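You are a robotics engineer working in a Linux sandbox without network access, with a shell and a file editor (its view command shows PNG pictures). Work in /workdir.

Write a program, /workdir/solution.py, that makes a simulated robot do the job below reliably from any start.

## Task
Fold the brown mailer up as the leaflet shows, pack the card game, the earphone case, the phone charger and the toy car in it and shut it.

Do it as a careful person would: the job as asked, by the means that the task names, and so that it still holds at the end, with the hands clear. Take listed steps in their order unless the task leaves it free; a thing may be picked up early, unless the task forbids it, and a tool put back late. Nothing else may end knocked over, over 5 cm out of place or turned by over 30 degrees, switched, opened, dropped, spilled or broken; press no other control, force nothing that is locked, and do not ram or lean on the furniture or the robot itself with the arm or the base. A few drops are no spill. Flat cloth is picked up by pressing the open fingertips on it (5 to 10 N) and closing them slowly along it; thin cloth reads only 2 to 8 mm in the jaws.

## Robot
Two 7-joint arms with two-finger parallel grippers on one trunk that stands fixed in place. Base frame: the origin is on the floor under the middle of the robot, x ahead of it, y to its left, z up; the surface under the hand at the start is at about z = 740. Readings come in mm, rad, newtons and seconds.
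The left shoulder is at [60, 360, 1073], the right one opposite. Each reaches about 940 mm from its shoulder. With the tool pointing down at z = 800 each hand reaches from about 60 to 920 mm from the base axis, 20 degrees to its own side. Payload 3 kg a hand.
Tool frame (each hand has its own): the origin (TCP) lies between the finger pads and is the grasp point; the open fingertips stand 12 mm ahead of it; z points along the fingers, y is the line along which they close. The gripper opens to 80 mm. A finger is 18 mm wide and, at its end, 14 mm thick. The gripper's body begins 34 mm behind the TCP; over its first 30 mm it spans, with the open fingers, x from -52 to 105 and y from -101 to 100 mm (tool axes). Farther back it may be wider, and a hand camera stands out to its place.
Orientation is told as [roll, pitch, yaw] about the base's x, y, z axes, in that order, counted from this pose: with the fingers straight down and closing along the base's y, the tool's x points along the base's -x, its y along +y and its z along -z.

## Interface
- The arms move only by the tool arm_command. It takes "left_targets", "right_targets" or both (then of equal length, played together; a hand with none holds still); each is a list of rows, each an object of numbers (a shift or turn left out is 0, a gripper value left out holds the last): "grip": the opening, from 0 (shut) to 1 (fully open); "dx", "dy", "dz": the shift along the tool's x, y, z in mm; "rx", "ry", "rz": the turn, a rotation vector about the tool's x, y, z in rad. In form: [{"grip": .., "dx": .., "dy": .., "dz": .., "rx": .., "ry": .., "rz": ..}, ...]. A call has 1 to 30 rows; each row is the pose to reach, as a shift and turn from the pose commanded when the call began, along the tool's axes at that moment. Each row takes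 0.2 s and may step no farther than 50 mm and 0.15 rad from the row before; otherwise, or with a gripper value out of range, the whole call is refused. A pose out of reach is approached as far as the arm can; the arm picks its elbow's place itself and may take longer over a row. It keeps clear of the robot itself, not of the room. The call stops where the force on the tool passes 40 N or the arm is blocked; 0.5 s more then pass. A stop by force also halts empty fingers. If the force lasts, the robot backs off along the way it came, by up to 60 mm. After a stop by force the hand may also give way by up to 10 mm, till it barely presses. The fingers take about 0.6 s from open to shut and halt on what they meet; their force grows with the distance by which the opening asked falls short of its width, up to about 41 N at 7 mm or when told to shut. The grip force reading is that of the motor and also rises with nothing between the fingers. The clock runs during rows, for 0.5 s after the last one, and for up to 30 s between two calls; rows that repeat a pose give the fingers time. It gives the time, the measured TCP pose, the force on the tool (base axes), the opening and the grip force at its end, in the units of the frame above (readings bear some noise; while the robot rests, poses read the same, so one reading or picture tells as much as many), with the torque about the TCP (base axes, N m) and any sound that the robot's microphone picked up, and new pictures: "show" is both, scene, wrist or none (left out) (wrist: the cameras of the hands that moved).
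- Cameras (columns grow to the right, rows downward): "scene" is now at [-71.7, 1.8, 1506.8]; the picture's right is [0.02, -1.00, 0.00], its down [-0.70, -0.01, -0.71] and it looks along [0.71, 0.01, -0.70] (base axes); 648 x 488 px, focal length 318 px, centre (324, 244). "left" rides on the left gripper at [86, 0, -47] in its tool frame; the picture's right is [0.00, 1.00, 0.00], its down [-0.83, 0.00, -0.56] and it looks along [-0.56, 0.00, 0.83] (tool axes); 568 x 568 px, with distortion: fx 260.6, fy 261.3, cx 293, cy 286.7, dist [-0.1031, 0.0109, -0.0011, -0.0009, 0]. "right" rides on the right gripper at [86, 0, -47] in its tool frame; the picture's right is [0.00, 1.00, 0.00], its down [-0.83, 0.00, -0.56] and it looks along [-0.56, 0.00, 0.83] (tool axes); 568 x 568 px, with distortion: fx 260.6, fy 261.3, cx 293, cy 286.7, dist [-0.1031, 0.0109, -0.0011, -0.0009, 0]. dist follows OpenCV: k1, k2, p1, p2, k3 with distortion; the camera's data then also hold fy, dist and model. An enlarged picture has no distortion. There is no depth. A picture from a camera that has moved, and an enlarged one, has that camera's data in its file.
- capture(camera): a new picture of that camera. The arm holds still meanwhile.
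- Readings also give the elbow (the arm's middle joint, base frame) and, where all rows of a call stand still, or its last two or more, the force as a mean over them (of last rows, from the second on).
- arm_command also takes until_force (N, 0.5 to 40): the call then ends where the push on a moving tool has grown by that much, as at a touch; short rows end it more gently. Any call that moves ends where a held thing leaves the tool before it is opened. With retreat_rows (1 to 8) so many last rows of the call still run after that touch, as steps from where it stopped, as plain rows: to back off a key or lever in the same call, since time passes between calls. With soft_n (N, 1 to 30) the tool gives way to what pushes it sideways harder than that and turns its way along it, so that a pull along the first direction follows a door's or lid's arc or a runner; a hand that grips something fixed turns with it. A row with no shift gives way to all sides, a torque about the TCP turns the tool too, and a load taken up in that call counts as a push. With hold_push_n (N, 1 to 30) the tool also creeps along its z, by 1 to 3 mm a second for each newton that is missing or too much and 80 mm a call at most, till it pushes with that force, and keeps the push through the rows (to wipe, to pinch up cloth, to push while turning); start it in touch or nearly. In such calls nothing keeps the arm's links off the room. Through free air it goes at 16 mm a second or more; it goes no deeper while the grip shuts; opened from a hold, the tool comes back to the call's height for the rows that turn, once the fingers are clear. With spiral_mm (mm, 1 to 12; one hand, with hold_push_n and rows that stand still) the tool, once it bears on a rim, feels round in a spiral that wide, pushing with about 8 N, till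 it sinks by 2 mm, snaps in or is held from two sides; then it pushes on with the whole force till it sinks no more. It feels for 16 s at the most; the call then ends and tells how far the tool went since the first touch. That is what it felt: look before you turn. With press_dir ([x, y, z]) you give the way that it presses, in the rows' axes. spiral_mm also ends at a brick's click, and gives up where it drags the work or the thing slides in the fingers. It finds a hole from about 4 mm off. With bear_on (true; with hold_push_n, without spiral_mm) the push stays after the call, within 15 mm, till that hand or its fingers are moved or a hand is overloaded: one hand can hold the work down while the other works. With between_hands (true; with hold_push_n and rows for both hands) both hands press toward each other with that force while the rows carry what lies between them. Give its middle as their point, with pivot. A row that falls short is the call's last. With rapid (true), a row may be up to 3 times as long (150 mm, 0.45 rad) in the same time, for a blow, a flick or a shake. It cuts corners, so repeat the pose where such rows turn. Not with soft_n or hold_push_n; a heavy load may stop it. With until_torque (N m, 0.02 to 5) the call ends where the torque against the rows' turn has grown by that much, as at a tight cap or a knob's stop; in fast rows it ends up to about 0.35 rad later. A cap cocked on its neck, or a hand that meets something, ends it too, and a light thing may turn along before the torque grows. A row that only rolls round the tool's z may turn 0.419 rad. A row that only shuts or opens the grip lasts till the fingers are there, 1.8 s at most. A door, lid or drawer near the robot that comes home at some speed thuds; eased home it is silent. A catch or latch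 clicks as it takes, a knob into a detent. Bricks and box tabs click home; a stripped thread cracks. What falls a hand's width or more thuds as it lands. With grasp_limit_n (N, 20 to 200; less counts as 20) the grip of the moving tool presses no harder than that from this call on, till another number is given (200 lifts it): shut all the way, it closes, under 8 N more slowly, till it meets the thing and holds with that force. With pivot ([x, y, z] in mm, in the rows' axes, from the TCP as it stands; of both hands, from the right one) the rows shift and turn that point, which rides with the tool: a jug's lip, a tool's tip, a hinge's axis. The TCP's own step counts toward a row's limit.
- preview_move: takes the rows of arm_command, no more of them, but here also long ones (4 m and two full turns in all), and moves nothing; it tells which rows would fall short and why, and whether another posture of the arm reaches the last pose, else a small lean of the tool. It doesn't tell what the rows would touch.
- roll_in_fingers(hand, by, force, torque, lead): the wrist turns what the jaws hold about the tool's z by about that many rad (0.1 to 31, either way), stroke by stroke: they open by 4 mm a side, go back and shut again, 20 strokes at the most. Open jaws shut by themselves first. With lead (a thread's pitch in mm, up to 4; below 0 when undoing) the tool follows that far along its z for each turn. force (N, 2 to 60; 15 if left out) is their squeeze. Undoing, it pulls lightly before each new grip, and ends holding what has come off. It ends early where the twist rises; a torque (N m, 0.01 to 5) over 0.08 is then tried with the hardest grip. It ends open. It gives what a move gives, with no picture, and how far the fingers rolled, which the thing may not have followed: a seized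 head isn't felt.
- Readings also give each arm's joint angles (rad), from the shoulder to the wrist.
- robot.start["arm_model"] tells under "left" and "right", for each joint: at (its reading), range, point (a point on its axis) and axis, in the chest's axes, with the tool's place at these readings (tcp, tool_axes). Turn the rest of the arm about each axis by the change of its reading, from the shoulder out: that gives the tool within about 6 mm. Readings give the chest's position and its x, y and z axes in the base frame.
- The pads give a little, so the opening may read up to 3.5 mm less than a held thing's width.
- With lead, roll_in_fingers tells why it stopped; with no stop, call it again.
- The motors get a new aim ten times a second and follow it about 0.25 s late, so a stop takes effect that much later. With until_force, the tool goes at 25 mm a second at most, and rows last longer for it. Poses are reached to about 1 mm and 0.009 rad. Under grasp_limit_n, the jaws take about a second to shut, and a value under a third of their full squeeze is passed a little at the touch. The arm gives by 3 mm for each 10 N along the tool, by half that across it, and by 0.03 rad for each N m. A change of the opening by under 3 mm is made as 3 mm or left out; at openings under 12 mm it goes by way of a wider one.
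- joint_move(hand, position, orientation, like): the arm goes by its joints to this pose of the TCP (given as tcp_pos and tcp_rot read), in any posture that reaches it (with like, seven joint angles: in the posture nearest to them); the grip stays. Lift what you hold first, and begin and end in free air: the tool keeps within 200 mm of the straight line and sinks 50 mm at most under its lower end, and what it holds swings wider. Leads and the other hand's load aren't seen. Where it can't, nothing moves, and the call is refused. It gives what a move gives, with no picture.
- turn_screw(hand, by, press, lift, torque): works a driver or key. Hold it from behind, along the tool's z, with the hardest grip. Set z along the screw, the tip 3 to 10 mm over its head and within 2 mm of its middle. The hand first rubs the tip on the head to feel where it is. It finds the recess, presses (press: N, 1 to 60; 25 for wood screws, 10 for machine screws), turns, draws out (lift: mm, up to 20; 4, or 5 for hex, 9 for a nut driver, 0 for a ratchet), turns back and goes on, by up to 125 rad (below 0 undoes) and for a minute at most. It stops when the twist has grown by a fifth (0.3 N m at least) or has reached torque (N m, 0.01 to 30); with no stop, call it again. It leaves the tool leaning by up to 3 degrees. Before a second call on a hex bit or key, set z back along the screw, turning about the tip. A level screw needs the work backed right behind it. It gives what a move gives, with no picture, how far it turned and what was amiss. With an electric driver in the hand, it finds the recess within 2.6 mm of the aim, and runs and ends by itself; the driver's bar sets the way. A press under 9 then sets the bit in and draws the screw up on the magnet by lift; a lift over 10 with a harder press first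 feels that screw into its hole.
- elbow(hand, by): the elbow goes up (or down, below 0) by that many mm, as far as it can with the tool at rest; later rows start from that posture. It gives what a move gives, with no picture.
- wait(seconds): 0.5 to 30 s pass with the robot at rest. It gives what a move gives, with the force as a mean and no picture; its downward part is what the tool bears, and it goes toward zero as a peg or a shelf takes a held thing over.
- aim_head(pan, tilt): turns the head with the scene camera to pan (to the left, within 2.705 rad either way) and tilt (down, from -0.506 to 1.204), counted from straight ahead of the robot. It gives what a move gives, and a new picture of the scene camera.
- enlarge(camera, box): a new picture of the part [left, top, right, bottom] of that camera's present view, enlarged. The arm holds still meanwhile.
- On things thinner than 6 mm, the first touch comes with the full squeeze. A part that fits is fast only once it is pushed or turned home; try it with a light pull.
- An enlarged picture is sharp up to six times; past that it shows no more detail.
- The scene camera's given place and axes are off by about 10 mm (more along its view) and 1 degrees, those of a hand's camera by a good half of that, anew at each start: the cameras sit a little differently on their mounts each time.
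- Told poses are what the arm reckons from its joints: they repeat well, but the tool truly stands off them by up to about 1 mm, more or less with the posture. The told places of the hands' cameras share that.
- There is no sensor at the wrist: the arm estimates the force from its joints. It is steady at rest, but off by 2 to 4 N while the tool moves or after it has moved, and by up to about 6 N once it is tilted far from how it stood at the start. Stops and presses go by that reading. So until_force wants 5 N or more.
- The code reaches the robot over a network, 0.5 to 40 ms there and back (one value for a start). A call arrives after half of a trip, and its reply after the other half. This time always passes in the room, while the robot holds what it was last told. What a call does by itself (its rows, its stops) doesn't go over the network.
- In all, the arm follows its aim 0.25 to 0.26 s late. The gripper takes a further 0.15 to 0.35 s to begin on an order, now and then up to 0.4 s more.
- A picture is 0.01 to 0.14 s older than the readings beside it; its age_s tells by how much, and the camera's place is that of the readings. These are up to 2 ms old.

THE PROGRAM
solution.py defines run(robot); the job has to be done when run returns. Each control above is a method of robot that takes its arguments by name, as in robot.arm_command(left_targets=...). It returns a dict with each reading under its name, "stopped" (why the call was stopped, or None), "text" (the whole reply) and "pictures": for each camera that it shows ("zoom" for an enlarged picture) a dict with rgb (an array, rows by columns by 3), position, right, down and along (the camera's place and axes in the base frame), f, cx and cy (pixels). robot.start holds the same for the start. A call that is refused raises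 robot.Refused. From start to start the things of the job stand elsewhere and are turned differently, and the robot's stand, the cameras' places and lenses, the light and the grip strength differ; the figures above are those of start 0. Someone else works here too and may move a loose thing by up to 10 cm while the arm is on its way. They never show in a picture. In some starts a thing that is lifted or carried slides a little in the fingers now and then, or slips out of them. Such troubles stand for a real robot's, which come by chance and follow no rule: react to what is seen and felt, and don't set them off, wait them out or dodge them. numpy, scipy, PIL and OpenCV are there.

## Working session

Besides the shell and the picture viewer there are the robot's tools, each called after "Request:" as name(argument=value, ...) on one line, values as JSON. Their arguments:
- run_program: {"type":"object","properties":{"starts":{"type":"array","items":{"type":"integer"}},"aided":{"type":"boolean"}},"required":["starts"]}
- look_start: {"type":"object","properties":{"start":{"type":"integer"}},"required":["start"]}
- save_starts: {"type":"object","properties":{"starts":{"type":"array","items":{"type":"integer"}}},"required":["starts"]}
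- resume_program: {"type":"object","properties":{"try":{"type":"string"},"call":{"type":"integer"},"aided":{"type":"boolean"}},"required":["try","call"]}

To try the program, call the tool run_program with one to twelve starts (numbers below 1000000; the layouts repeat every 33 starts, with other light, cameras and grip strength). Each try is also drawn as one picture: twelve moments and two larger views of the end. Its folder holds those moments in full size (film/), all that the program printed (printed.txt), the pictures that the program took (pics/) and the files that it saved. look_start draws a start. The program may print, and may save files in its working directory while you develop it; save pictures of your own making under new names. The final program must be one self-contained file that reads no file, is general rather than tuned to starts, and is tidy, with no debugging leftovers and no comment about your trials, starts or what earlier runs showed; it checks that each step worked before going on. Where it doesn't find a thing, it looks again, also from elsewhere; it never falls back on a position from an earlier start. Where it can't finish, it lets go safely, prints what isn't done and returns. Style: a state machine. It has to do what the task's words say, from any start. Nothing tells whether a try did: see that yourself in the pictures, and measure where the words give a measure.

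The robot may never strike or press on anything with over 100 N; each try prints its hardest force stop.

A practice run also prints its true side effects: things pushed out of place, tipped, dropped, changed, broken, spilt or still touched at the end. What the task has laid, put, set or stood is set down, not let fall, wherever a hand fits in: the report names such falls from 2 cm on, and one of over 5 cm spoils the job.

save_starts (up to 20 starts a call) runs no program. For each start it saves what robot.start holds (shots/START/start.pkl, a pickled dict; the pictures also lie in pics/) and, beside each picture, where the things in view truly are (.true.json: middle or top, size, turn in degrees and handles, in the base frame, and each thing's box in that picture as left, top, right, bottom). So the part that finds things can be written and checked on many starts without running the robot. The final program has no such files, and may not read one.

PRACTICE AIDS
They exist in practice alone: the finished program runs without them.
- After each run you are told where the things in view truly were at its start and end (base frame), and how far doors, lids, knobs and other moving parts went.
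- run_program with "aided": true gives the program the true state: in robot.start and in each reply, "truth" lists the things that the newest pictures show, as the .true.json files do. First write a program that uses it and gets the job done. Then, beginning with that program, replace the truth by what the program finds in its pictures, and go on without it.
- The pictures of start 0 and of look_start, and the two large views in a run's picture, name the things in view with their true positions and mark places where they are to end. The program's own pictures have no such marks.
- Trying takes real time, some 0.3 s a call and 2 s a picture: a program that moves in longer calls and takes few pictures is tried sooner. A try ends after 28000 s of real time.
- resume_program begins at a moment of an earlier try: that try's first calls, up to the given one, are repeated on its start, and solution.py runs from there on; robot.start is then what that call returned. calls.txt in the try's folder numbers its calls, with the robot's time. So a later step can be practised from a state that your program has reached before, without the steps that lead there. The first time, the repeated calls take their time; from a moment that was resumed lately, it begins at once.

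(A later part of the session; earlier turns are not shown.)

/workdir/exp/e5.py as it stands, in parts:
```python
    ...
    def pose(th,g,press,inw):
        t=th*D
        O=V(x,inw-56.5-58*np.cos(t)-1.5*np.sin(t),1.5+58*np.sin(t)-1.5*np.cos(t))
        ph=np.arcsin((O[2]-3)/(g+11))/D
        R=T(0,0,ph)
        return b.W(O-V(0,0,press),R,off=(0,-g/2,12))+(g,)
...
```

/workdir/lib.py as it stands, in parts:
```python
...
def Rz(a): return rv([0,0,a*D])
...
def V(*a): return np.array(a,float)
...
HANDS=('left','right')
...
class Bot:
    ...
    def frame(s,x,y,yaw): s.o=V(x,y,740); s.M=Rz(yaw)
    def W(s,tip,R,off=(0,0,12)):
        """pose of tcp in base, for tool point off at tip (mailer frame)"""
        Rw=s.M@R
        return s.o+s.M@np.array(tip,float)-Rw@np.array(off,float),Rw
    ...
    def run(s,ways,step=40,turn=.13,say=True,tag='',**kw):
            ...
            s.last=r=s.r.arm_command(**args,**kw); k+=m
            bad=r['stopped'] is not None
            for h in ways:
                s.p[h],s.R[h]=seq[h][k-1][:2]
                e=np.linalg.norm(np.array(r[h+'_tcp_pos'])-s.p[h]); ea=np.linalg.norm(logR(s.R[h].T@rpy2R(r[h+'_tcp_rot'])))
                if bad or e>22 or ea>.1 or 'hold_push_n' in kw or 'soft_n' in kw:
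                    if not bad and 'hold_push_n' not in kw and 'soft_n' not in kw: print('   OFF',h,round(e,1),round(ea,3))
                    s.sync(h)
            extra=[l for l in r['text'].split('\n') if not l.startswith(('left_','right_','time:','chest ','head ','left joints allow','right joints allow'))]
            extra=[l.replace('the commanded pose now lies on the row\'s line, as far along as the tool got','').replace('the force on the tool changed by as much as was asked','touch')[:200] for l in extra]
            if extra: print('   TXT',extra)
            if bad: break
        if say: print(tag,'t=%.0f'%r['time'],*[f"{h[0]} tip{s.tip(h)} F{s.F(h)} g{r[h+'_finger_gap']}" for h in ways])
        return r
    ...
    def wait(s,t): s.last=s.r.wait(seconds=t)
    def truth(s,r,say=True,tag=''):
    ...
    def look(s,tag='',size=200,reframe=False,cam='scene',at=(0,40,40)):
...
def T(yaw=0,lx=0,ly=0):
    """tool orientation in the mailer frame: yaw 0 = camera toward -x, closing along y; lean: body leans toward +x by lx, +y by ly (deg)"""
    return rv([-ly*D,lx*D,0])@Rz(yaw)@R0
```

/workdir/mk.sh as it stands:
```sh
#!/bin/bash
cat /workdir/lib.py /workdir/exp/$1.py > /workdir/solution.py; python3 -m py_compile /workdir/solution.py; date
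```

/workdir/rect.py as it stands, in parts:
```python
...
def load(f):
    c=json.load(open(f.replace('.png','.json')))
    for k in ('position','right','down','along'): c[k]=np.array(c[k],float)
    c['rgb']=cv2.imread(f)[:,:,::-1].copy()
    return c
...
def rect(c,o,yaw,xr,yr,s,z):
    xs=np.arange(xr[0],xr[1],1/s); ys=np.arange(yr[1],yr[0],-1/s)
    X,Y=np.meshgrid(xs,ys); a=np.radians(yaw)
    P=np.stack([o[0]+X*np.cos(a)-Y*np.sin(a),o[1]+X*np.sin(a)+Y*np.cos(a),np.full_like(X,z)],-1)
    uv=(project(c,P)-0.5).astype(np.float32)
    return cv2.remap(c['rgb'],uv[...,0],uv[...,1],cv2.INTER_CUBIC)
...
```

```bash
cd /workdir
cat > exp/e14.py <<'E'
def drag(b,x,y,w,step=14):
    x0,y0,w0=b.pose['centre'][0],b.pose['centre'][1],b.pose['yaw']
    a=(90-(w0+w)/2)*D; u=V(np.cos(a),np.sin(a),0)*125+0
    if abs(np.sin(a))>.9: u=u*.85
    def at(f,z):
        o=V(x0+(x-x0)*f,y0+(y-y0)*f,740+z); M=Rz(w0+(w-w0)*f); out={}
        for h,s in (('left',1),('right',-1)):
            R=T(0,0,20*s); out[h]=(o+M@(s*u+V(20,25,0))-R@V(0,14*s,12),R,0)
        return out
    def go(l,**kw): b.run({h:[p[h] for p in l] for h in HANDS},**kw)
    go([at(0,50),at(0,9)],say=False,step=48)
    go([at(0,.5)],step=5,say=False)
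    go([at(f,.5) for f in np.linspace(0,1,5)[1:]],step=step)
    go([at(1,30)],step=20,say=False)
    b.look('drag',size=260,reframe=True)
def run(robot):
    b=Bot(robot); b.truth(robot.start,say=False); b.frame(*b.pose['centre'][:2],3.3)
    for k in range(3):
        drag(b,451,150,0)
        if abs(b.pose['centre'][0]-451)<5 and abs(b.pose['yaw'])<3: break
    P,H='right','left'; x=-57; off=(9,0,12)
    def c(th,press=0):
        t=th*D; lam=min(30,180-th); R=T(270,0,-lam); e=14
        if th<=60: y,z=-56.5-58*np.cos(t)-1.5*np.sin(t)+e*.5,1.5+58*np.sin(t)-1.5*np.cos(t)-e*.866
        else: r=44+(th-60)/20; y,z=-56.5-r*np.cos(t)-1.5*np.sin(t),1.5+r*np.sin(t)-1.5*np.cos(t)+max(0,th-120)/20
        return b.W((x,y,z-press),R,off)
    R=T(270,0,-30); Rh=T(270,0,20)
    b.run({H:[b.W((30,40,40),Rh)+(70,),b.W((30,40,14),Rh)],P:[b.W((x,-125,50),R,off),b.W((x,-122,10),R,off)]},say=False)
    b.run({H:[b.W((30,40,-1),Rh)],P:[b.W((x,-119,-15),R,off)]},step=7)
    b.go(P,b.W((x,-108,-15),R,off),*[c(a) for a in range(0,121,10)],step=12)
    b.look(120)
    b.go(H,b.W((30,44,25),Rh),b.W((30,160,70),Rh),step=25)
    for w in (0,5,15):
        b.go(P,*[c(a) for a in (130,140,150,160,168,174,180)],c(180,5),step=8)
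        if w: b.wait(w)
        b.look(180)
        b.go(P,*[c(a) for a in (175,160,140,120,100,80)],say=False)
        b.look('rel',reframe=True)
        b.go(P,*[c(a) for a in (95,110,120)],say=False)
E
./mk.sh e14
```

```text
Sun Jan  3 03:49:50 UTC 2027
```

Request:
run_program(starts=[3], aided=true)

```text
start 3: the program ran to its end; ended at 65 s after 33 calls; force stops 0; side effects: parcel right inner is still touched; picture: runs/024_start3/film.png
truly, at the start (base frame, mm): brown mailer middle [608.0, 56.0, 741.0], turned 3.0 degrees; card game middle [704.0, -373.0, 753.0], turned -151.0 degrees; brown mailer inside top [608.0, 60.0, 743.0], turned 3.0 degrees; earphone case middle [769.0, -326.0, 755.0], turned -60.0 degrees; phone charger middle [717.0, -245.0, 755.0], turned -66.0 degrees; toy car middle [646.0, -288.0, 754.0], turned -50.0 degrees; brown mailer back wall middle [603.0, 142.0, 741.0], turned to -0.0 degrees (shut 90.0, open 0.0); brown mailer lid middle [598.0, 225.0, 741.0], turned to -0.0 degrees (shut 90.0, open 0.0); brown mailer left back ear middle [488.0, 133.0, 741.0], turned to 0.0 degrees (shut 90.0, open 0.0); brown mailer right back ear middle [718.0, 147.0, 741.0], turned to 0.0 degrees (shut 90.0, open 0.0); brown mailer left outer wall middle [486.0, 49.0, 741.0], turned to -0.0 degrees (shut 90.0, open 0.0); brown mailer right outer wall middle [730.0, 64.0, 741.0], turned to -0.0 degrees (shut 90.0, open 0.0); brown mailer front wall middle [613.0, -29.0, 741.0], turned to 0.0 degrees (shut 90.0, open 0.0); brown mailer left lid wing middle [495.0, 220.0, 741.0], turned to 0.0 degrees (shut 90.0, open 0.0); brown mailer right lid wing middle [701.0, 233.0, 741.0], turned to 0.0 degrees (shut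 90.0, open 0.0); brown mailer left wall top middle [453.0, 47.0, 741.0], turned to -0.0 degrees (shut 90.0, open 0.0)
truly, at the end (base frame, mm): brown mailer middle [407.0, 245.0, 727.0], turned 15.0 degrees; card game middle [704.0, -373.0, 753.0], turned -151.0 degrees; brown mailer inside top [405.0, 249.0, 728.0], turned 15.0 degrees; earphone case middle [769.0, -326.0, 755.0], turned -60.0 degrees; phone charger middle [717.0, -245.0, 755.0], turned -66.0 degrees; toy car middle [646.0, -288.0, 754.0], turned -50.0 degrees; brown mailer right outer wall middle [508.0, 272.0, 791.0], turned to -1.6 degrees (shut 90.0, open 0.0); brown mailer right back ear middle [485.0, 353.0, 778.0], turned to -0.7 degrees (shut 90.0, open 0.0); brown mailer right wall top middle [535.0, 280.0, 807.0], turned to -0.0 degrees (shut 90.0, open 0.0); brown mailer front wall middle [418.0, 163.0, 744.0], turned to 17.7 degrees (shut 90.0, open 0.0); brown mailer right inner wall middle [561.0, 287.0, 823.0], turned to 0.0 degrees (shut 90.0, open 0.0); brown mailer left front ear middle [324.0, 138.0, 683.0], turned to 0.0 degrees (shut 90.0, open 0.0); brown mailer right front ear middle [512.0, 190.0, 805.0], turned to -0.1 degrees (shut 90.0, open 0.0); brown mailer right lid wing middle [457.0, 434.0, 764.0], turned to 0.1 degrees (shut 90.0, open 0.0); brown mailer back wall middle [390.0, 328.0, 717.0], turned to 2.3 degrees (shut 90.0, open 0.0); brown mailer left outer wall middle [307.0, 217.0, 662.0], turned to -0.6 degrees (shut 90.0, open 0.0)
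truly, parts that move: brown mailer back wall turns from 90 (shut) to 0 (open) degrees: -0 at the start, -0 to 16.9 on the way, 2.3 at the end; brown mailer lid turns from 90 (shut) to 0 (open) degrees: -0 at the start, -0.2 to 0.2 on the way, -0.2 at the end; brown mailer left back ear turns from 90 (shut) to 0 (open) degrees: 0 at the start, 0 to 0 on the way, 0 at the end; brown mailer right back ear turns from 90 (shut) to 0 (open) degrees: 0 at the start, -0.7 to 0 on the way, -0.7 at the end; brown mailer left outer wall turns from 90 (shut) to 0 (open) degrees: -0 at the start, -0.6 to -0 on the way, -0.6 at the end; brown mailer right outer wall turns from 90 (shut) to 0 (open) degrees: -0 at the start, -1.6 to 2.6 on the way, -1.6 at the end; brown mailer front wall turns from 90 (shut) to 0 (open) degrees: 0 at the start, 0 to 49.4 on the way, 17.7 at the end; brown mailer left lid wing turns from 90 (shut) to 0 (open) degrees: 0 at the start, 0 to 0 on the way, 0 at the end
 t=8 l tip[-121.7  219.7    7.1] F[ 2.9 -0.9  5.5] g0.0 r tip[-137.9   33.1    7.4] F[ 1.4 -1.8  4.9] g0.0
  TRUTH drag ([465.0, 146.0, 742.0], 3.0, 0) F=-0 B=-0 lid=-0 tuck=0 LFe=0 RFe=0 LBe=0 RBe=0 Lw=0 Rw=0
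 t=12 l tip[ 15.9 121.5   7.2] F[ 2.  -0.7  3.9] g0.0 r tip[  0.4 -64.6   7.4] F[-0.2 -1.9  3.7] g0.0
  TRUTH drag ([453.0, 149.0, 742.0], 0.0, 0) Ro=0 F=-0 B=-0 lid=0 tuck=0 LFe=0 RFe=0 RBe=0 Lw=0 Rw=0
 t=18 l tip[30.1 40.3  5.7] F[-5.4 -0.3 21.7] g70.3 r tip[ -57.5 -127.2  -19.4] F[-1.2  0.3  0.3] g0.0
 t=21 r tip[-57.7 -52.7  39.7] F[-10.1 -29.4   5.9] g0.0
  TRUTH 120 ([456.0, 161.0, 758.0], -2.0, 17) Lo=-0 Lt=-0 Ro=3 Rt=-0 F=49 B=17 lid=0 LFe=0 RFe=-0 RBe=0
 t=23 l tip[ 29.7 160.6  69.9] F[0.4 1.2 0.2] g70.3
 t=26 r tip[-57.1 -15.1   2. ] F[-1.5  0.1  0.8] g0.0
  TRUTH 180 ([435.0, 245.0, 746.0], 7.0, 30) Lo=-1 Ro=-0 Rt=-0 Ri=0 F=11 B=3 lid=0 LFe=0 RBe=-1 Rw=0
  TRUTH rel ([415.0, 244.0, 732.0], 16.0, 33) Ro=-1 Rt=-0 Ri=0 F=18 B=2 lid=-0 LFe=0 RFe=-0 RBe=-1 Rw=0
 t=33 r tip[-56.7 -15.4   1.2] F[-2.1 -0.8  0.4] g0.0
  TRUTH 180 ([412.0, 245.0, 730.0], 16.0, 33) Lo=-1 Lt=-0 Ro=-1 Rt=-0 Ri=0 F=18 B=2 LFe=0 RFe=-0 RBe=-1
  TRUTH rel ([410.0, 245.0, 729.0], 15.0, 33) Lo=-1 Ro=-1 Rt=-0 Ri=0 F=18 B=2 LFe=0 RFe=-0 RBe=-1 Rw=0
 t=46 r tip[-57.2 -15.7   1.1] F[-1.6  0.7  0.9] g0.0
  TRUTH 180 ([408.0, 245.0, 728.0], 15.0, 33) Lo=-1 Lt=-0 Ro=-2 Rt=-0 Ri=0 F=18 B=2 LFe=0 RFe=-0 RBe=-1
  TRUTH rel ([407.0, 245.0, 727.0], 15.0, 33) Lo=-1 Ro=-2 Rt=-0 Ri=0 F=18 B=2 LFe=0 RFe=-0 RBe=-1 Rw=0
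```

View /workdir/runs/024_start3/film.png

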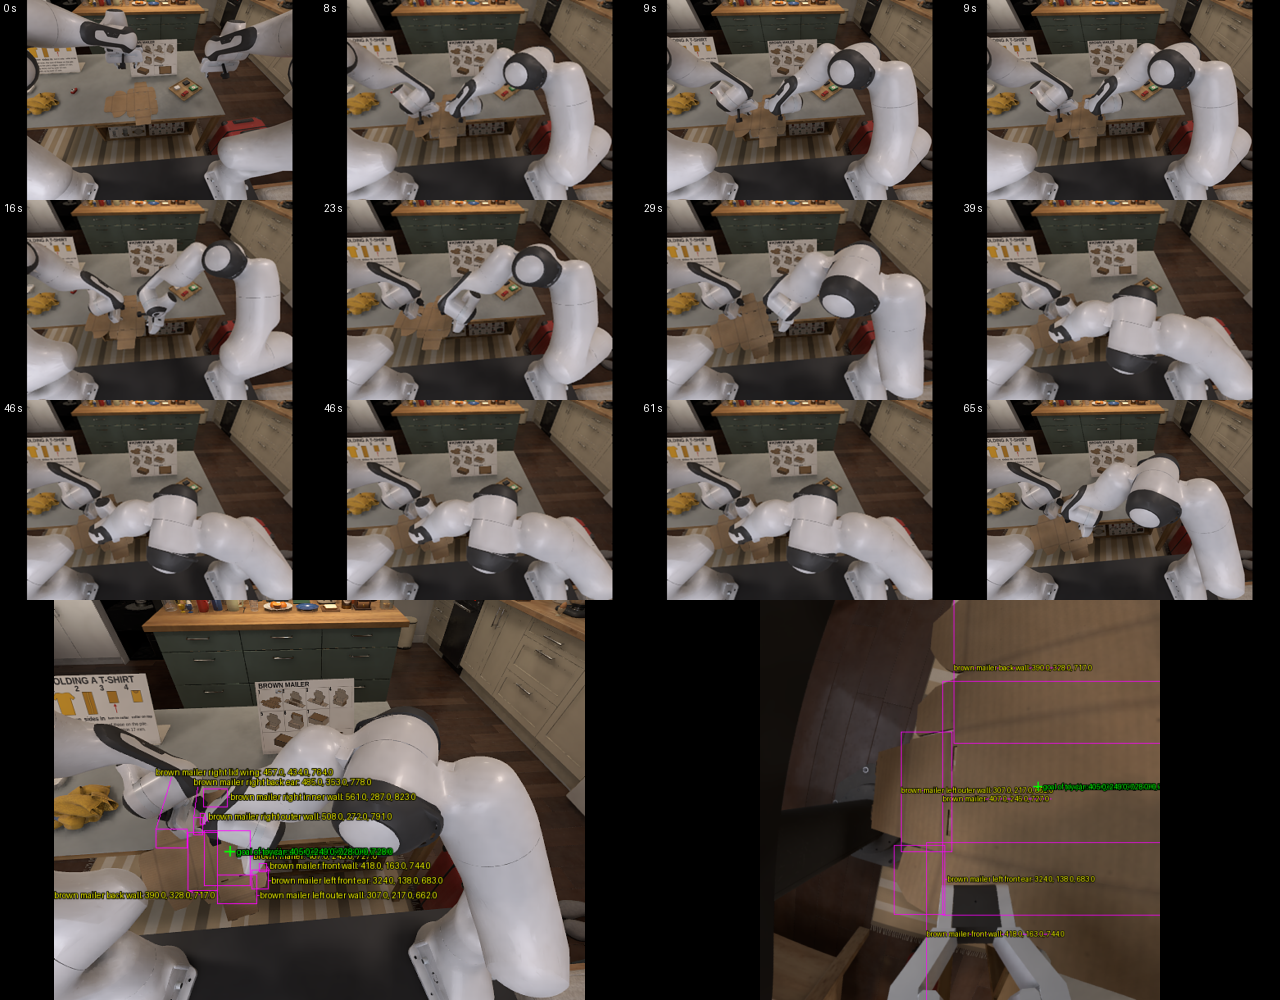

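```bash
cd /workdir; ls runs/024_start3/pics; cat runs/024_start3/calls.txt | head -24
```

```text
000_left.json
000_left.png
000_right.json
000_right.png
000_scene.json
000_scene.png
006_scene.json
006_scene.png
007_zoom.json
007_zoom.png
012_zoom.json
012_zoom.png
017_zoom.json
017_zoom.png
021_zoom.json
021_zoom.png
024_zoom.json
024_zoom.png
029_zoom.json
029_zoom.png
031_zoom.json
031_zoom.png
037_zoom.json
037_zoom.png
039_zoom.json
039_zoom.png
1 2.9 s arm_command
2 3.9 s arm_command
3 7.6 s arm_command
4 8.5 s arm_command
5 8.6 s capture
6 8.6 s enlarge
7 9.7 s arm_command
8 10.6 s arm_command
9 11.9 s arm_command
10 12.9 s arm_command
11 12.9 s enlarge
12 16.5 s arm_command
13 17.8 s arm_command
14 21.1 s arm_command
15 21.1 s enlarge
16 23.1 s arm_command
17 26.2 s arm_command
18 26.3 s enlarge
19 28.6 s arm_command
20 28.6 s enlarge
21 30.2 s arm_command
22 33.3 s arm_command
23 38.9 s wait
24 38.9 s enlarge
```

```bash
cd /workdir
cat > sur.py <<'E'
"""Own MuJoCo stand-in: hinged blank + two compliant floating hands, same calls as the robot."""
import numpy as np, mujoco, cv2, pickle
from scipy.spatial.transform import Rotation as Rot
D=np.pi/180
R0=np.diag([-1.,1,-1])
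def mir(P,sx=1,sy=1): return [(x*sx,y*sy) for x,y in P]
def box(x0,x1,y0,y1): return [(x0,y0),(x1,y0),(x1,y1),(x0,y1)]
EAR=[(90,59),(143,59),(143,97),(118,111),(90,113)]
WING=[(82,117),(96,121),(110,131),(122,146),(131,165),(131,201),(82,218)]
TUCK=[(-77,224.4),(77,224.4),(77,257),(71,271),(57,277),(-57,277),(-71,271),(-77,257)]
# name: parent, polygon, pivot, axis, hinge length
PAN={'F':('base',box(-90,90,-114.5,-56.5),(0,-56.5),(-1,0),180),'B':('base',box(-90,90,56.5,114.4),(0,56.5),(1,0),180),
     'lid':('B',box(-82,82,114.4,224.4),(0,114.4),(1,0),164),'tuck':('lid',TUCK,(0,224.4),(1,0),154)}
for n,s in (('L',-1),('R',1)):
    PAN[n+'Fe']=('F',mir(EAR,s,-1),(90*s,-86),(0,-s),54); PAN[n+'Be']=('B',mir(EAR,s,1),(90*s,86),(0,-s),54)
    PAN[n+'o']=('base',mir(box(93.3,151.3,-57.5,57.5),s),(93.3*s,0),(0,-s),113)
    PAN[n+'t']=(n+'o',mir(box(151.3,158.3,-54.5,54.5),s),(151.3*s,0),(0,-s),110)
    PAN[n+'i']=(n+'t',mir([(158.3,-54.3),(214.2,-51),(214.2,51),(158.3,54.3)],s),(158.3*s,0),(0,-s),110)
    PAN[n+'w']=('lid',mir(WING,s),(82*s,167),(0,-s),101)
ITEMS={'card game':((45,68,17),.06,'.1 .6 .2'),'earphone case':((58,44,20),.05,'.15 .15 .15'),'phone charger':((64,36,20),.05,'.95 .95 .95'),'toy car':((70,30,19),.04,'.8 .1 .1')}
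def f(a): return ' '.join('%.6g'%v for v in np.ravel(a))
def xml(P):
    A=[]; t=1.4
    def panel(n):
        poly=box(-93,93,-56.5,56.5) if n=='base' else PAN[n][1]
        A.append(f'<mesh name="{n}" vertex="{f([(x/1e3,y/1e3,z/1e3) for x,y in poly for z in (-t,t)])}"/>')
        pp=np.array(poly)/1e3; lo,hi=pp.min(0),pp.max(0)
        isbox=len(poly)==4 and n[1:]!='i'
        g=f'type="box" pos="{f([*(lo+hi)/2,0])}" size="{f([*(hi-lo)/2,t/1e3])}"' if isbox else f'type="mesh" mesh="{n}"'
        s=f'<geom name="{n}" {g} density="{P["dens"]}" friction="{P["mu"]}" rgba=".8 .6 .35 1"/>'
        if n!='base':
            _,_,pv,ax,L=PAN[n]; k=P['k']*L/180
            s+=f'<joint name="{n}" pos="{f([pv[0]/1e3,pv[1]/1e3,0])}" axis="{f([*ax,0])}" stiffness="{k}" damping="{k*.03}" frictionloss="{k*P["band"]*D}" armature="2e-5" range="{P["neg"]} 179" solreffriction=".004 1" solimpfriction=".999 .9999 .001" solreflimit=".004 1"/>'
        return s+''.join(f'<body name="{c}">{panel(c)}</body>' for c in PAN if PAN[c][0]==n)
    x,y,w=P['pose']
    B=f'<body name="base" pos="{x/1e3} {y/1e3} .7415" euler="0 0 {w}"><freejoint/>{panel("base")}</body>'
    for sg,nm in ((1,'p'),(-1,'m')):
        A.append(f'<mesh name="fu{nm}" vertex="{f([(x*w_/1e3,sg*y/1e3,z/1e3) for x in (-1,1) for y,z,w_ in ((2,-6,9),(14,-6,9),(26,-26,10.5),(26,-34,10.5),(11,-34,10.5),(11,-26,10.5))])}"/>')
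    A.append(f'<mesh name="palm" vertex="{f([(x*a/1e3,y*b/1e3,z/1e3) for x in (-1,1) for y in (-1,1) for a,b,z in ((13,94,-34),(20,101,-45),(22,100,-90),(20,90,-110))])}"/>')
    E=''; ACT=''
    for h in ('left','right'):
        fing=''
        for sg,nm in ((1,'p'),(-1,'m')):
            fing+=f'''<body name="{h}{nm}" gravcomp="1"><joint name="{h}{nm}" type="slide" axis="0 {sg} 0" range="0 .04" damping="60" armature=".5"/>
            <geom name="{h}.pad{nm}" type="box" pos="0 {sg*.004} .0028" size=".0086 .004 .009" mass=".01" friction="{P['mup']}" rgba=".15 .15 .15 1"/>
            <geom name="{h}.tip{nm}" type="box" pos="0 {sg*.011} .003" size=".009 .003 .009" mass=".01" friction="{P['muf']}"/>
            <geom name="{h}.fing{nm}" type="mesh" mesh="fu{nm}" mass=".01" friction="{P['muf']}"/></body>'''
        B+=f'''<body name="{h}T" mocap="true"/><body name="{h}" gravcomp="1"><freejoint name="{h}"/><inertial pos="0 0 0" mass="2" diaginertia=".022 .022 .022"/>
        <geom name="{h}.palm" type="mesh" mesh="palm" friction="{P['muf']}"/><geom name="{h}.flange" type="cylinder" pos="0 0 -.1" size=".032 .012"/>
        <geom name="{h}.wrist" type="cylinder" pos="0 0 -.19" size=".046 .078"/><geom name="{h}.box" type="box" pos="-.042 0 -.065" size=".011 .016 .02" rgba=".2 .2 .2 1"/>
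        <geom name="{h}.cam" type="box" pos=".095 0 -.065" euler="0 -34 0" size=".013 .021 .013" rgba=".2 .2 .2 1"/><geom name="{h}.stalk" type="capsule" fromto=".03 0 -.095 .085 0 -.072" size=".005" rgba=".2 .2 .2 1"/>
        <geom name="{h}.pilot" type="capsule" fromto="-.03 -.03 -.135 -.065 -.065 -.128" size=".018"/>{fing}</body>'''
        E+=f'<weld body1="{h}T" body2="{h}" solref="-1200 -90" solimp=".99 .99 .001"/><joint joint1="{h}p" joint2="{h}m" solref=".004 1" solimp=".99 .99 .001"/>'
        ACT+=f'<position name="{h}" joint="{h}p" kp="40000" forcerange="-{2*P["grip"]} {2*P["grip"]}"/>'
    for n in 'LR':
        for j in 'oti': E+=f'<joint name="{n}{j}" joint1="{n}{j}" polycoef="1.5708 0 0 0 0" active="false" solref=".004 1" solimp=".99 .99 .001"/>'
    for n,(sz,m,c) in ITEMS.items():
        if n in P['items']:
            x,y,z,w=P['items'][n]
            B+=f'<body name="{n}" pos="{x/1e3} {y/1e3} {z/1e3}" euler="0 0 {w}"><freejoint/><geom name="{n}" type="box" size="{f(np.array(sz)/2e3)}" mass="{m}" friction=".6" rgba="{c} 1"/></body>'
    e=P['edge']/1e3
    return f'''<mujoco><option timestep=".001" integrator="implicitfast" cone="elliptic" impratio="10" noslip_iterations="{P['noslip']}"/>
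    <default><geom solref=".004 1" solimp=".98 .999 .0005" rgba=".9 .9 .9 1" friction=".5"/></default><asset>{''.join(A)}</asset>
    <worldbody><geom name="table" type="box" pos="{e+.4} .3 .725" size=".4 .8 .015" friction="{P['mu']}" rgba=".5 .56 .56 1"/>{B}</worldbody><equality>{E}</equality><actuator>{ACT}</actuator></mujoco>'''
DEF=dict(pose=(600,150,0),edge=420,k=.18,band=8,keep=.556,mu=.55,muf=1.1,mup=.7,dens=180,neg=-179,grip=41,items={},noslip=2)
class Sim:
    class Refused(Exception): pass
    def __init__(s,**kw):
        s.P=dict(DEF,**kw); s.m=m=mujoco.MjModel.from_xml_string(xml(s.P)); s.d=d=mujoco.MjData(m)
        s.adr=np.array([m.joint(n).qposadr[0] for n in PAN]); s.cmd={}; s.aim={}; s.g={}
        for h,y in (('left',300),('right',-250)):
            s.cmd[h]=(np.array([560.,y,1050]),R0.copy()); s.aim[h]=[s.cmd[h][0].copy(),Rot.from_matrix(R0)]; s.g[h]=80
            a=m.joint(h).qposadr[0]; d.qpos[a:a+3]=s.cmd[h][0]/1e3; d.qpos[a+3:a+7]=np.roll(s.aim[h][1].as_quat(),1)
            for k in 'pm': d.qpos[m.joint(h+k).qposadr[0]]=.04
        s.frames=[]; s.every=0; s.view=dict(az=-60,el=25,dist=520); s.touch={}; s.peak={h:0 for h in s.cmd}; s.latched=set(); s.track=[]
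        s.tick(s.cmd,10); s.start=s.read(None)
    def place(s,h,p,R):
        s.cmd[h]=(p.copy(),R.copy()); s.aim[h]=[p.copy(),Rot.from_matrix(R)]; a=s.m.joint(h).qposadr[0]
        s.d.qpos[a:a+3]=p/1e3; s.d.qpos[a+3:a+7]=np.roll(s.aim[h][1].as_quat(),1); s.tick(s.cmd,1)
    def setang(s,**a):
        for n,v in a.items():
            j=s.m.joint(n).qposadr[0]; s.d.qpos[j]=v*D; s.m.qpos_spring[j]=v*D
    def ang(s): return {n:s.d.qpos[a]/D for n,a in zip(PAN,s.adr)}
    def pose(s,n='base'):
        b=s.d.body(n); R=b.xmat.reshape(3,3); return b.xpos*1e3,R
    def force(s,h):
        F=np.zeros(3); c6=np.zeros(6); m,d=s.m,s.d; root=m.body(h).id
        for i in range(d.ncon):
            c=d.contact[i]; r1,r2=m.body_rootid[m.geom_bodyid[c.geom1]],m.body_rootid[m.geom_bodyid[c.geom2]]
            if (r1==root)==(r2==root): continue
            mujoco.mj_contactForce(m,d,i,c6); v=c.frame.reshape(3,3).T@c6[:3]; F+=v if r2==root else -v
            a,b=m.geom(c.geom1).name,m.geom(c.geom2).name
            if r2==root: a,b=b,a
            if a.split('.')[1][:3] not in ('pad','tip','fin') or '.' in b: s.touch[a+'>'+b]=max(s.touch.get(a+'>'+b,0),c6[0])
        return F
    def tick(s,goal,n=1,sense=False):
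        m,d=s.m,s.d
        for _ in range(n):
            for i,h in enumerate(('left','right')):
                a=s.aim[h]; a[0]+=(goal[h][0]-a[0])*.1
                if _==0 or True: a[1]=a[1]*Rot.from_rotvec((a[1].inv()*Rot.from_matrix(goal[h][1])).as_rotvec()*.1)
                d.mocap_pos[i]=a[0]/1e3; d.mocap_quat[i]=np.roll(a[1].as_quat(),1)
                d.ctrl[i]+=np.clip((s.g[h]-(7 if s.g[h]==0 else 0))/2e3-d.ctrl[i],-.0007,.0007) if d.time>0 else .04
            mujoco.mj_step(m,d,10)
            th=d.qpos[s.adr]/D; c=m.qpos_spring[s.adr]/D; kp=s.P['keep']
            up=np.minimum(th-33,np.maximum((th-27)*kp,0)); dn=np.maximum(th+33,np.minimum((th+27)*kp,0))
            m.qpos_spring[s.adr]=np.minimum(np.maximum(c,np.minimum(np.maximum(up,np.where(c>=0,(th-27)*kp,-1e9)),th-27)),np.maximum(np.minimum(dn,np.where(c<=0,(th+27)*kp,1e9)),th+27))*D
            A=dict(zip(PAN,th))
            for k in 'LR':
                if k not in s.latched and A[k+'o']>84 and A[k+'o']+A[k+'t']+A[k+'i']>265:
                    s.latched.add(k)
                    for j in 'oti': d.eq_active[m.equality(k+j).id]=1
            if s.every and round(d.time*100)%round(s.every*100)==0: s.snap('%.1f'%d.time)
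    def read(s,stopped):
        r={'stopped':stopped,'text':'','time':s.d.time,'pictures':{}}
        for h in s.cmd:
            p,R=s.pose(h); r[h+'_tcp_pos']=p.round(1); r[h+'_tcp_rot']=Rot.from_matrix(R@R0).as_euler('xyz').round(3)
            r[h+'_wrist_force']=s.force(h).round(1); r[h+'_finger_gap']=round(2e3*s.d.qpos[s.m.joint(h+'p').qposadr[0]],1)
        return r
    def arm_command(s,left_targets=None,right_targets=None,until_force=None,show=None,grasp_limit_n=None,**kw):
        rows={h:t for h,t in (('left',left_targets),('right',right_targets)) if t}; n=len(next(iter(rows.values())))
        assert n<=30; base=dict(s.cmd); stopped=None; F0={h:s.force(h) for h in rows}
        if grasp_limit_n:
            for h in rows: s.m.actuator_forcerange[s.m.actuator(h).id]=np.array([-2,2])*min(grasp_limit_n,s.P['grip'])
        for k in range(n):
            prev=dict(s.cmd); new=dict(s.cmd); sub=4
            for h in rows:
                w=rows[h][k]; p,R=base[h]
                new[h]=(p+R@[w.get(a,0) for a in ('dx','dy','dz')],R@Rot.from_rotvec([w.get(a,0) for a in ('rx','ry','rz')]).as_matrix())
                dist=np.linalg.norm(new[h][0]-prev[h][0])
                assert dist<=50.01 and Rot.from_matrix(prev[h][1].T@new[h][1]).magnitude()<=.1501,(h,k)
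                if 'grip' in w:
                    if dist<.01: sub=max(sub,int(abs(w['grip']*80-s.g[h])/7)+2)
                    s.g[h]=w['grip']*80
                if until_force: sub=max(sub,int(dist/25/.05))
            s.track.append((s.d.time,new))
            for j in range(1,sub+1):
                for u in range(5):
                    fr=(j-1+(u+1)/5)/sub
                    if u in (0,2): s.cmd={h:(prev[h][0]+(new[h][0]-prev[h][0])*fr,prev[h][1]@Rot.from_rotvec(Rot.from_matrix(prev[h][1].T@new[h][1]).as_rotvec()*fr).as_matrix()) for h in new}
                    s.tick(s.cmd)
                for h in s.cmd:
                    F=s.force(h); s.peak[h]=max(s.peak[h],np.linalg.norm(F))
                    if np.linalg.norm(F)>40: stopped='force'
                    if until_force and h in rows and np.linalg.norm(F-F0[h])>until_force: stopped='touch'
                if stopped: break
            if stopped:
                s.cmd={h:(s.pose(h)[0].copy(),s.pose(h)[1].copy()) if h in rows else s.cmd[h] for h in s.cmd}; break
            s.cmd=new
        s.tick(s.cmd,50); return s.read(stopped)
    def wait(s,seconds): s.tick(s.cmd,int(seconds*100)); return s.read(None)
    def image(s,az,el,dist,at=(0,30,50),size=(400,300),fov=.42):
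        p,R=s.pose(); w=np.arctan2(R[1,0],R[0,0]); M=Rot.from_euler('z',w).as_matrix()
        c=(np.array([p[0],p[1],740])+M@np.array(at,float))/1e3; u=M@[np.cos(el*D)*np.cos(az*D),np.cos(el*D)*np.sin(az*D),np.sin(el*D)]
        o=c+u*dist*3/1e3; rt=np.cross([0,0,1],u); rt/=np.linalg.norm(rt); up=np.cross(u,rt); W,H=size
        X,Y=np.meshgrid(np.linspace(-1,1,W)*fov/3,np.linspace(1,-1,H)*fov/3*H/W)
        v=(X[...,None]*rt+Y[...,None]*up-u).reshape(-1,3); gid=np.zeros(W*H,np.int32); ds=np.zeros(W*H); nm=np.zeros(W*H*3)
        mujoco.mj_multiRay(s.m,s.d,o,v.ravel(),None,1,-1,gid,ds,nm,W*H,10)
        L=u*.6+up*.7+rt*.3; sh=.45+.55*np.abs(nm.reshape(-1,3)@(L/np.linalg.norm(L)))
        im=np.where(gid[:,None]>=0,s.m.geom_rgba[gid][:,:3]*sh[:,None],.25).reshape(H,W,3); g=gid.reshape(H,W)
        im[:-1,:-1][(g[:-1,:-1]!=g[1:,:-1])|(g[:-1,:-1]!=g[:-1,1:])]*=.45
        return np.ascontiguousarray((im[...,::-1]*255).astype(np.uint8))
    def snap(s,tag='',**kw):
        im=s.image(**dict(s.view,**kw)); cv2.putText(im,str(tag),(3,14),0,.45,(0,255,255)); s.frames.append(im)
    def film(s,cols=4,out='/workdir/pics/m.png'):
        fr=s.frames+[s.frames[0]*0]*(-len(s.frames)%cols)
        cv2.imwrite(out,np.vstack([np.hstack(fr[i:i+cols]) for i in range(0,len(fr),cols)]))
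    def state(s): return pickle.dumps((s.d.qpos.copy(),s.d.qvel.copy(),s.d.ctrl.copy(),s.d.time,s.m.qpos_spring.copy(),s.d.eq_active.copy(),s.cmd,s.aim,s.g,s.latched))
    def restore(s,b):
        s.d.qpos[:],s.d.qvel[:],s.d.ctrl[:],s.d.time,s.m.qpos_spring[:],s.d.eq_active[:],s.cmd,s.aim,s.g,s.latched=pickle.loads(b)
        s.tick(s.cmd,1); s.start=s.read(None)
    def truth(s):
        p,R=s.pose(); a=s.ang()
        return dict(x=p[0],y=p[1],z=p[2],yaw=np.arctan2(R[1,0],R[0,0])/D,tilt=np.arccos(min(1,R[2,2]))/D,ang=a)
E
cat > t0.py <<'E'
import time; from sur import *; from lib import *
t=time.time(); s=Sim(pose=(451,150,0)); b=Bot(s); b.frame(451,150,0)
def look(tag):
    q=s.truth(); print(tag,'%.0f %.0f %.0f yaw %.0f tilt %.0f'%(q['x'],q['y'],q['z'],q['yaw'],q['tilt']),{k:round(v) for k,v in q['ang'].items() if abs(v)>2},s.touch,s.peak); s.snap(tag,az=200,el=20); s.touch={}
P,H='right','left'; x=-57; off=(9,0,12)
def c(th,press=0):
    t=th*D; lam=min(30,180-th); R=T(270,0,-lam); e=14
    if th<=60: y,z=-56.5-58*np.cos(t)-1.5*np.sin(t)+e*.5,1.5+58*np.sin(t)-1.5*np.cos(t)-e*.866
    else: r=44+(th-60)/20; y,z=-56.5-r*np.cos(t)-1.5*np.sin(t),1.5+r*np.sin(t)-1.5*np.cos(t)+max(0,th-120)/20
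    return b.W((x,y,z-press),R,off)
R=T(270,0,-30); Rh=T(270,0,20)
b.run({H:[b.W((30,40,40),Rh)+(70,),b.W((30,40,14),Rh)],P:[b.W((x,-125,50),R,off)+(0,),b.W((x,-122,10),R,off)]},say=False)
b.run({H:[b.W((30,40,-1),Rh)],P:[b.W((x,-119,-15),R,off)]},step=7); look('a')
b.go(P,b.W((x,-108,-15),R,off),*[c(a) for a in range(0,61,10)],step=12); look(60)
b.go(P,*[c(a) for a in range(70,121,10)],step=12); look(120)
s.film(3); print(time.time()-t,s.d.time)
E
python t0.py
```

```text
   TXT ['']
   TXT ['']
 t=5 l tip[30.  40.   5.6] F[ 0.   0.  80.4] g70.0 r tip[ -57.  -128.    -9.6] F[0. 0. 0.] g-0.0
a 451 150 741 yaw 0 tilt 0 {} {} {'left': np.float64(441.08674686019), 'right': 0}
   TXT ['']
 t=5 r tip[ -57.  -127.9   -9.6] F[0. 0. 0.] g-0.0
60 451 150 741 yaw 0 tilt 0 {} {} {'left': np.float64(441.08674686019), 'right': 0}
   TXT ['']
 t=6 r tip[ -57.  -127.8   -9.6] F[0. 0. 0.] g-0.0
120 451 150 741 yaw 0 tilt 0 {} {} {'left': np.float64(441.08674686019), 'right': 0}
1.0545625686645508 5.850000000000288
```

View /workdir/pics/m.png

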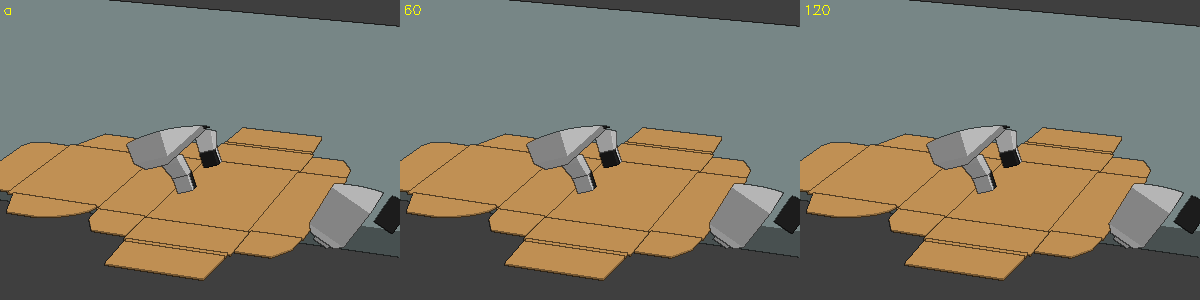

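```bash
cd /workdir && python - <<'E'
s=open('sur.py').read()
s=s.replace('solref="-1200 -90" solimp=".99 .99 .001"','solref="-700 -60" solimp=".5 .5 .001"')
a=s.index("        v=(X[...,None]*rt"); b=s.index("        L=u*.6")
s=s[:a]+'''        v=X[...,None]*rt+Y[...,None]*up-u; gid=np.full((H,W),-1); ds=np.full((H,W),1e9); nm=np.zeros((H,W,3))
        for g,(pts,eq) in enumerate(s.hulls()):
            Rg=s.d.geom_xmat[g].reshape(3,3); q=pts@Rg.T+s.d.geom_xpos[g]-o; z=-q@u
            cx=(q@rt/z/(fov/3)+1)/2*W; cy=H/2-q@up/z/(fov/3)*W/2
            sl=(slice(max(0,int(cy.min())-1),max(0,int(cy.max())+2)),slice(max(0,int(cx.min())-1),max(0,int(cx.max())+2))) if g else (slice(None),slice(None))
            vv=v[sl]
            if not vv.size: continue
            N=eq[:,:3]@Rg.T; den=vv@N.T; t=-(N@(o-s.d.geom_xpos[g])+eq[:,3])/np.where(abs(den)<1e-12,1e-12,den)
            tin=np.where(den<0,t,-1e9); k=tin.argmax(-1); tin=tin.max(-1); ok=(tin<np.where(den>0,t,1e9).min(-1))&(tin<ds[sl])
            ds[sl][ok]=tin[ok]; gid[sl][ok]=g; nm[sl][ok]=N[k[ok]]
        gid=gid.ravel()
'''+s[b:]
s=s.replace("    def snap(s,",'''    def hulls(s):
        if not hasattr(s,'H'):
            from scipy.spatial import ConvexHull
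            s.H=[]; m=s.m; A=np.linspace(0,2*np.pi,12,endpoint=False)
            for g in range(m.ngeom):
                z=m.geom_size[g]; t=m.geom_type[g]
                if t==7: i=m.geom_dataid[g]; P=m.mesh_vert[m.mesh_vertadr[i]:m.mesh_vertadr[i]+m.mesh_vertnum[i]].astype(float)
                elif t==6: P=np.array([[a,b,c] for a in (-1,1) for b in (-1,1) for c in (-1,1)])*z
                else: P=np.array([[z[0]*np.cos(a),z[0]*np.sin(a),c*(z[1]+(z[0]*.7 if t==3 else 0))] for a in A for c in (-1,1)])
                s.H.append((P,np.unique(ConvexHull(P).equations.round(6),axis=0)))
        return s.H
    def snap(s,''')
open('sur.py','w').write(s)
s=open('lib.py').read()
s=s.replace("extra=[l for l in r['text'].split('\\n') if not","extra=[l for l in r['text'].split('\\n') if l and not")
open('lib.py','w').write(s)
E
python t0.py
```

```text
 t=5 l tip[30.  40.   5.7] F[ 0.  -0.4 19.4] g70.0 r tip[ -57.  -126.8  -19.4] F[0. 0. 0.] g-0.0
a 451 150 741 yaw 0 tilt 0 {} {} {'left': np.float64(14.28112553398582), 'right': 0}
 t=7 r tip[-57.2 -88.8  34.3] F[-0.6 -3.2  0.1] g-0.0
60 451 150 741 yaw -0 tilt 0 {'F': 59} {} {'left': np.float64(19.699077587023854), 'right': np.float64(4.276992366737987)}
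 t=9 r tip[-57.4 -44.3  38.9] F[-1.1 -6.8  0.9] g-0.0
120 451 151 742 yaw -0 tilt 1 {'F': 116} {'left.pilot>right.cam': np.float64(1.2246148088723119), 'right.cam>left.pilot': np.float64(1.2246148088723119)} {'left': np.float64(19.808967980050063), 'right': np.float64(5.3451359547126325)}
1.813053846359253 8.700000000000617
```

View /workdir/pics/m.png

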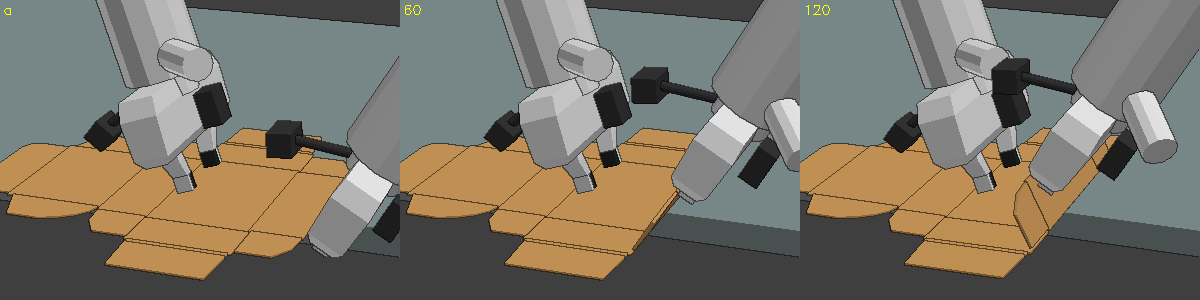

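```bash
cd /workdir && cat > top.py <<'E'
import numpy as np,cv2,json
from rect import *
W=np.zeros((4*300,5*360,3),np.uint8); k=.3
for s in range(20):
    c=load(f'shots/{s}/pics/000_scene.png')
    im=np.ascontiguousarray(rect(c,(0,0),-90,(-700,480),(250,1230),k,741))
    P=lambda x,y:(int((700-y)*k),int((1230-x)*k))
    for x in range(400,1200,200): cv2.line(im,P(x,700),P(x,660),(255,255,0))
    cv2.line(im,P(250,0),P(300,0),(255,255,0))
    cv2.circle(im,P(60,-360),int(790*k),(0,255,255),1); cv2.circle(im,P(60,360),int(790*k),(255,0,255),1)
    cv2.putText(im,str(s),(2,12),0,.5,(255,255,0))
    W[(s//5)*300:(s//5)*300+im.shape[0],(s%5)*360:(s%5)*360+im.shape[1]]=im
    th={}
    for cam in ('left','right','scene'):
        for t in json.load(open(f'shots/{s}/pics/000_{cam}.true.json'))['things']: th[t['name']]=t
    print(s,[(n[:10],th[n]['centre'][:2],th[n].get('yaw')) for n in th if not n.startswith('brown mailer ') and n not in('card game','earphone case','phone charger','toy car')], np.mean([th[n]['centre'][:2] for n in ('card game','earphone case','phone charger','toy car') if n in th],0).round())
cv2.imwrite('pics/m.png',W[:,:,::-1])
E
python top.py
```

```text
0 [('brown mail', [711.0, 263.0], 32.0), ('lost prope', [691.0, -215.0], -29.0)] [ 690. -213.]
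1 [('brown mail', [601.0, 210.0], -100.0), ('lost prope', [653.0, -154.0], 118.0)] [ 652. -155.]
2 [('brown mail', [654.0, 127.0], -40.0)] [ 653. -224.]
3 [('brown mail', [608.0, 56.0], 3.0)] [ 709. -308.]
4 [('brown mail', [656.0, 186.0], 12.0), ('lost prope', [707.0, -167.0], 136.0)] [ 706. -169.]
5 [('brown mail', [606.0, 231.0], -96.0), ('lost prope', [639.0, -106.0], -93.0)] [ 641. -105.]
6 [('brown mail', [687.0, 45.0], 35.0)] [ 712. -252.]
7 [('brown mail', [697.0, 344.0], -26.0), ('lost prope', [793.0, 27.0], 76.0)] [792.  26.]
8 [('brown mail', [651.0, 183.0], 38.0), ('lost prope', [655.0, -140.0], -131.0)] [ 657. -140.]
9 [('brown mail', [640.0, 240.0], -19.0), ('lost prope', [747.0, -95.0], 81.0)] [746. -96.]
10 [('brown mail', [678.0, 263.0], 11.0), ('lost prope', [671.0, -3.0], 155.0)] [670.  -5.]
11 [('brown mail', [615.0, 218.0], -11.0)] [ 729. -232.]
12 [('brown mail', [547.0, 221.0], -98.0)] [ 646. -122.]
13 [('brown mail', [619.0, 233.0], -99.0), ('lost prope', [627.0, -129.0], 134.0)] [ 626. -131.]
14 [('brown mail', [544.0, 226.0], -76.0), ('lost prope', [611.0, -187.0], -37.0)] [ 611. -185.]
15 [('brown mail', [569.0, 243.0], -57.0), ('lost prope', [596.0, -167.0], -5.0)] [ 596. -165.]
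16 [('brown mail', [562.0, 345.0], -93.0), ('lost prope', [648.0, -4.0], 19.0)] [646.  -3.]
17 [('brown mail', [599.0, 222.0], -44.0)] [ 733. -180.]
18 [('brown mail', [639.0, 239.0], -70.0)] [ 712. -144.]
19 [('brown mail', [589.0, 134.0], 39.0), ('lost prope', [604.0, -227.0], -10.0)] [ 603. -225.]
```

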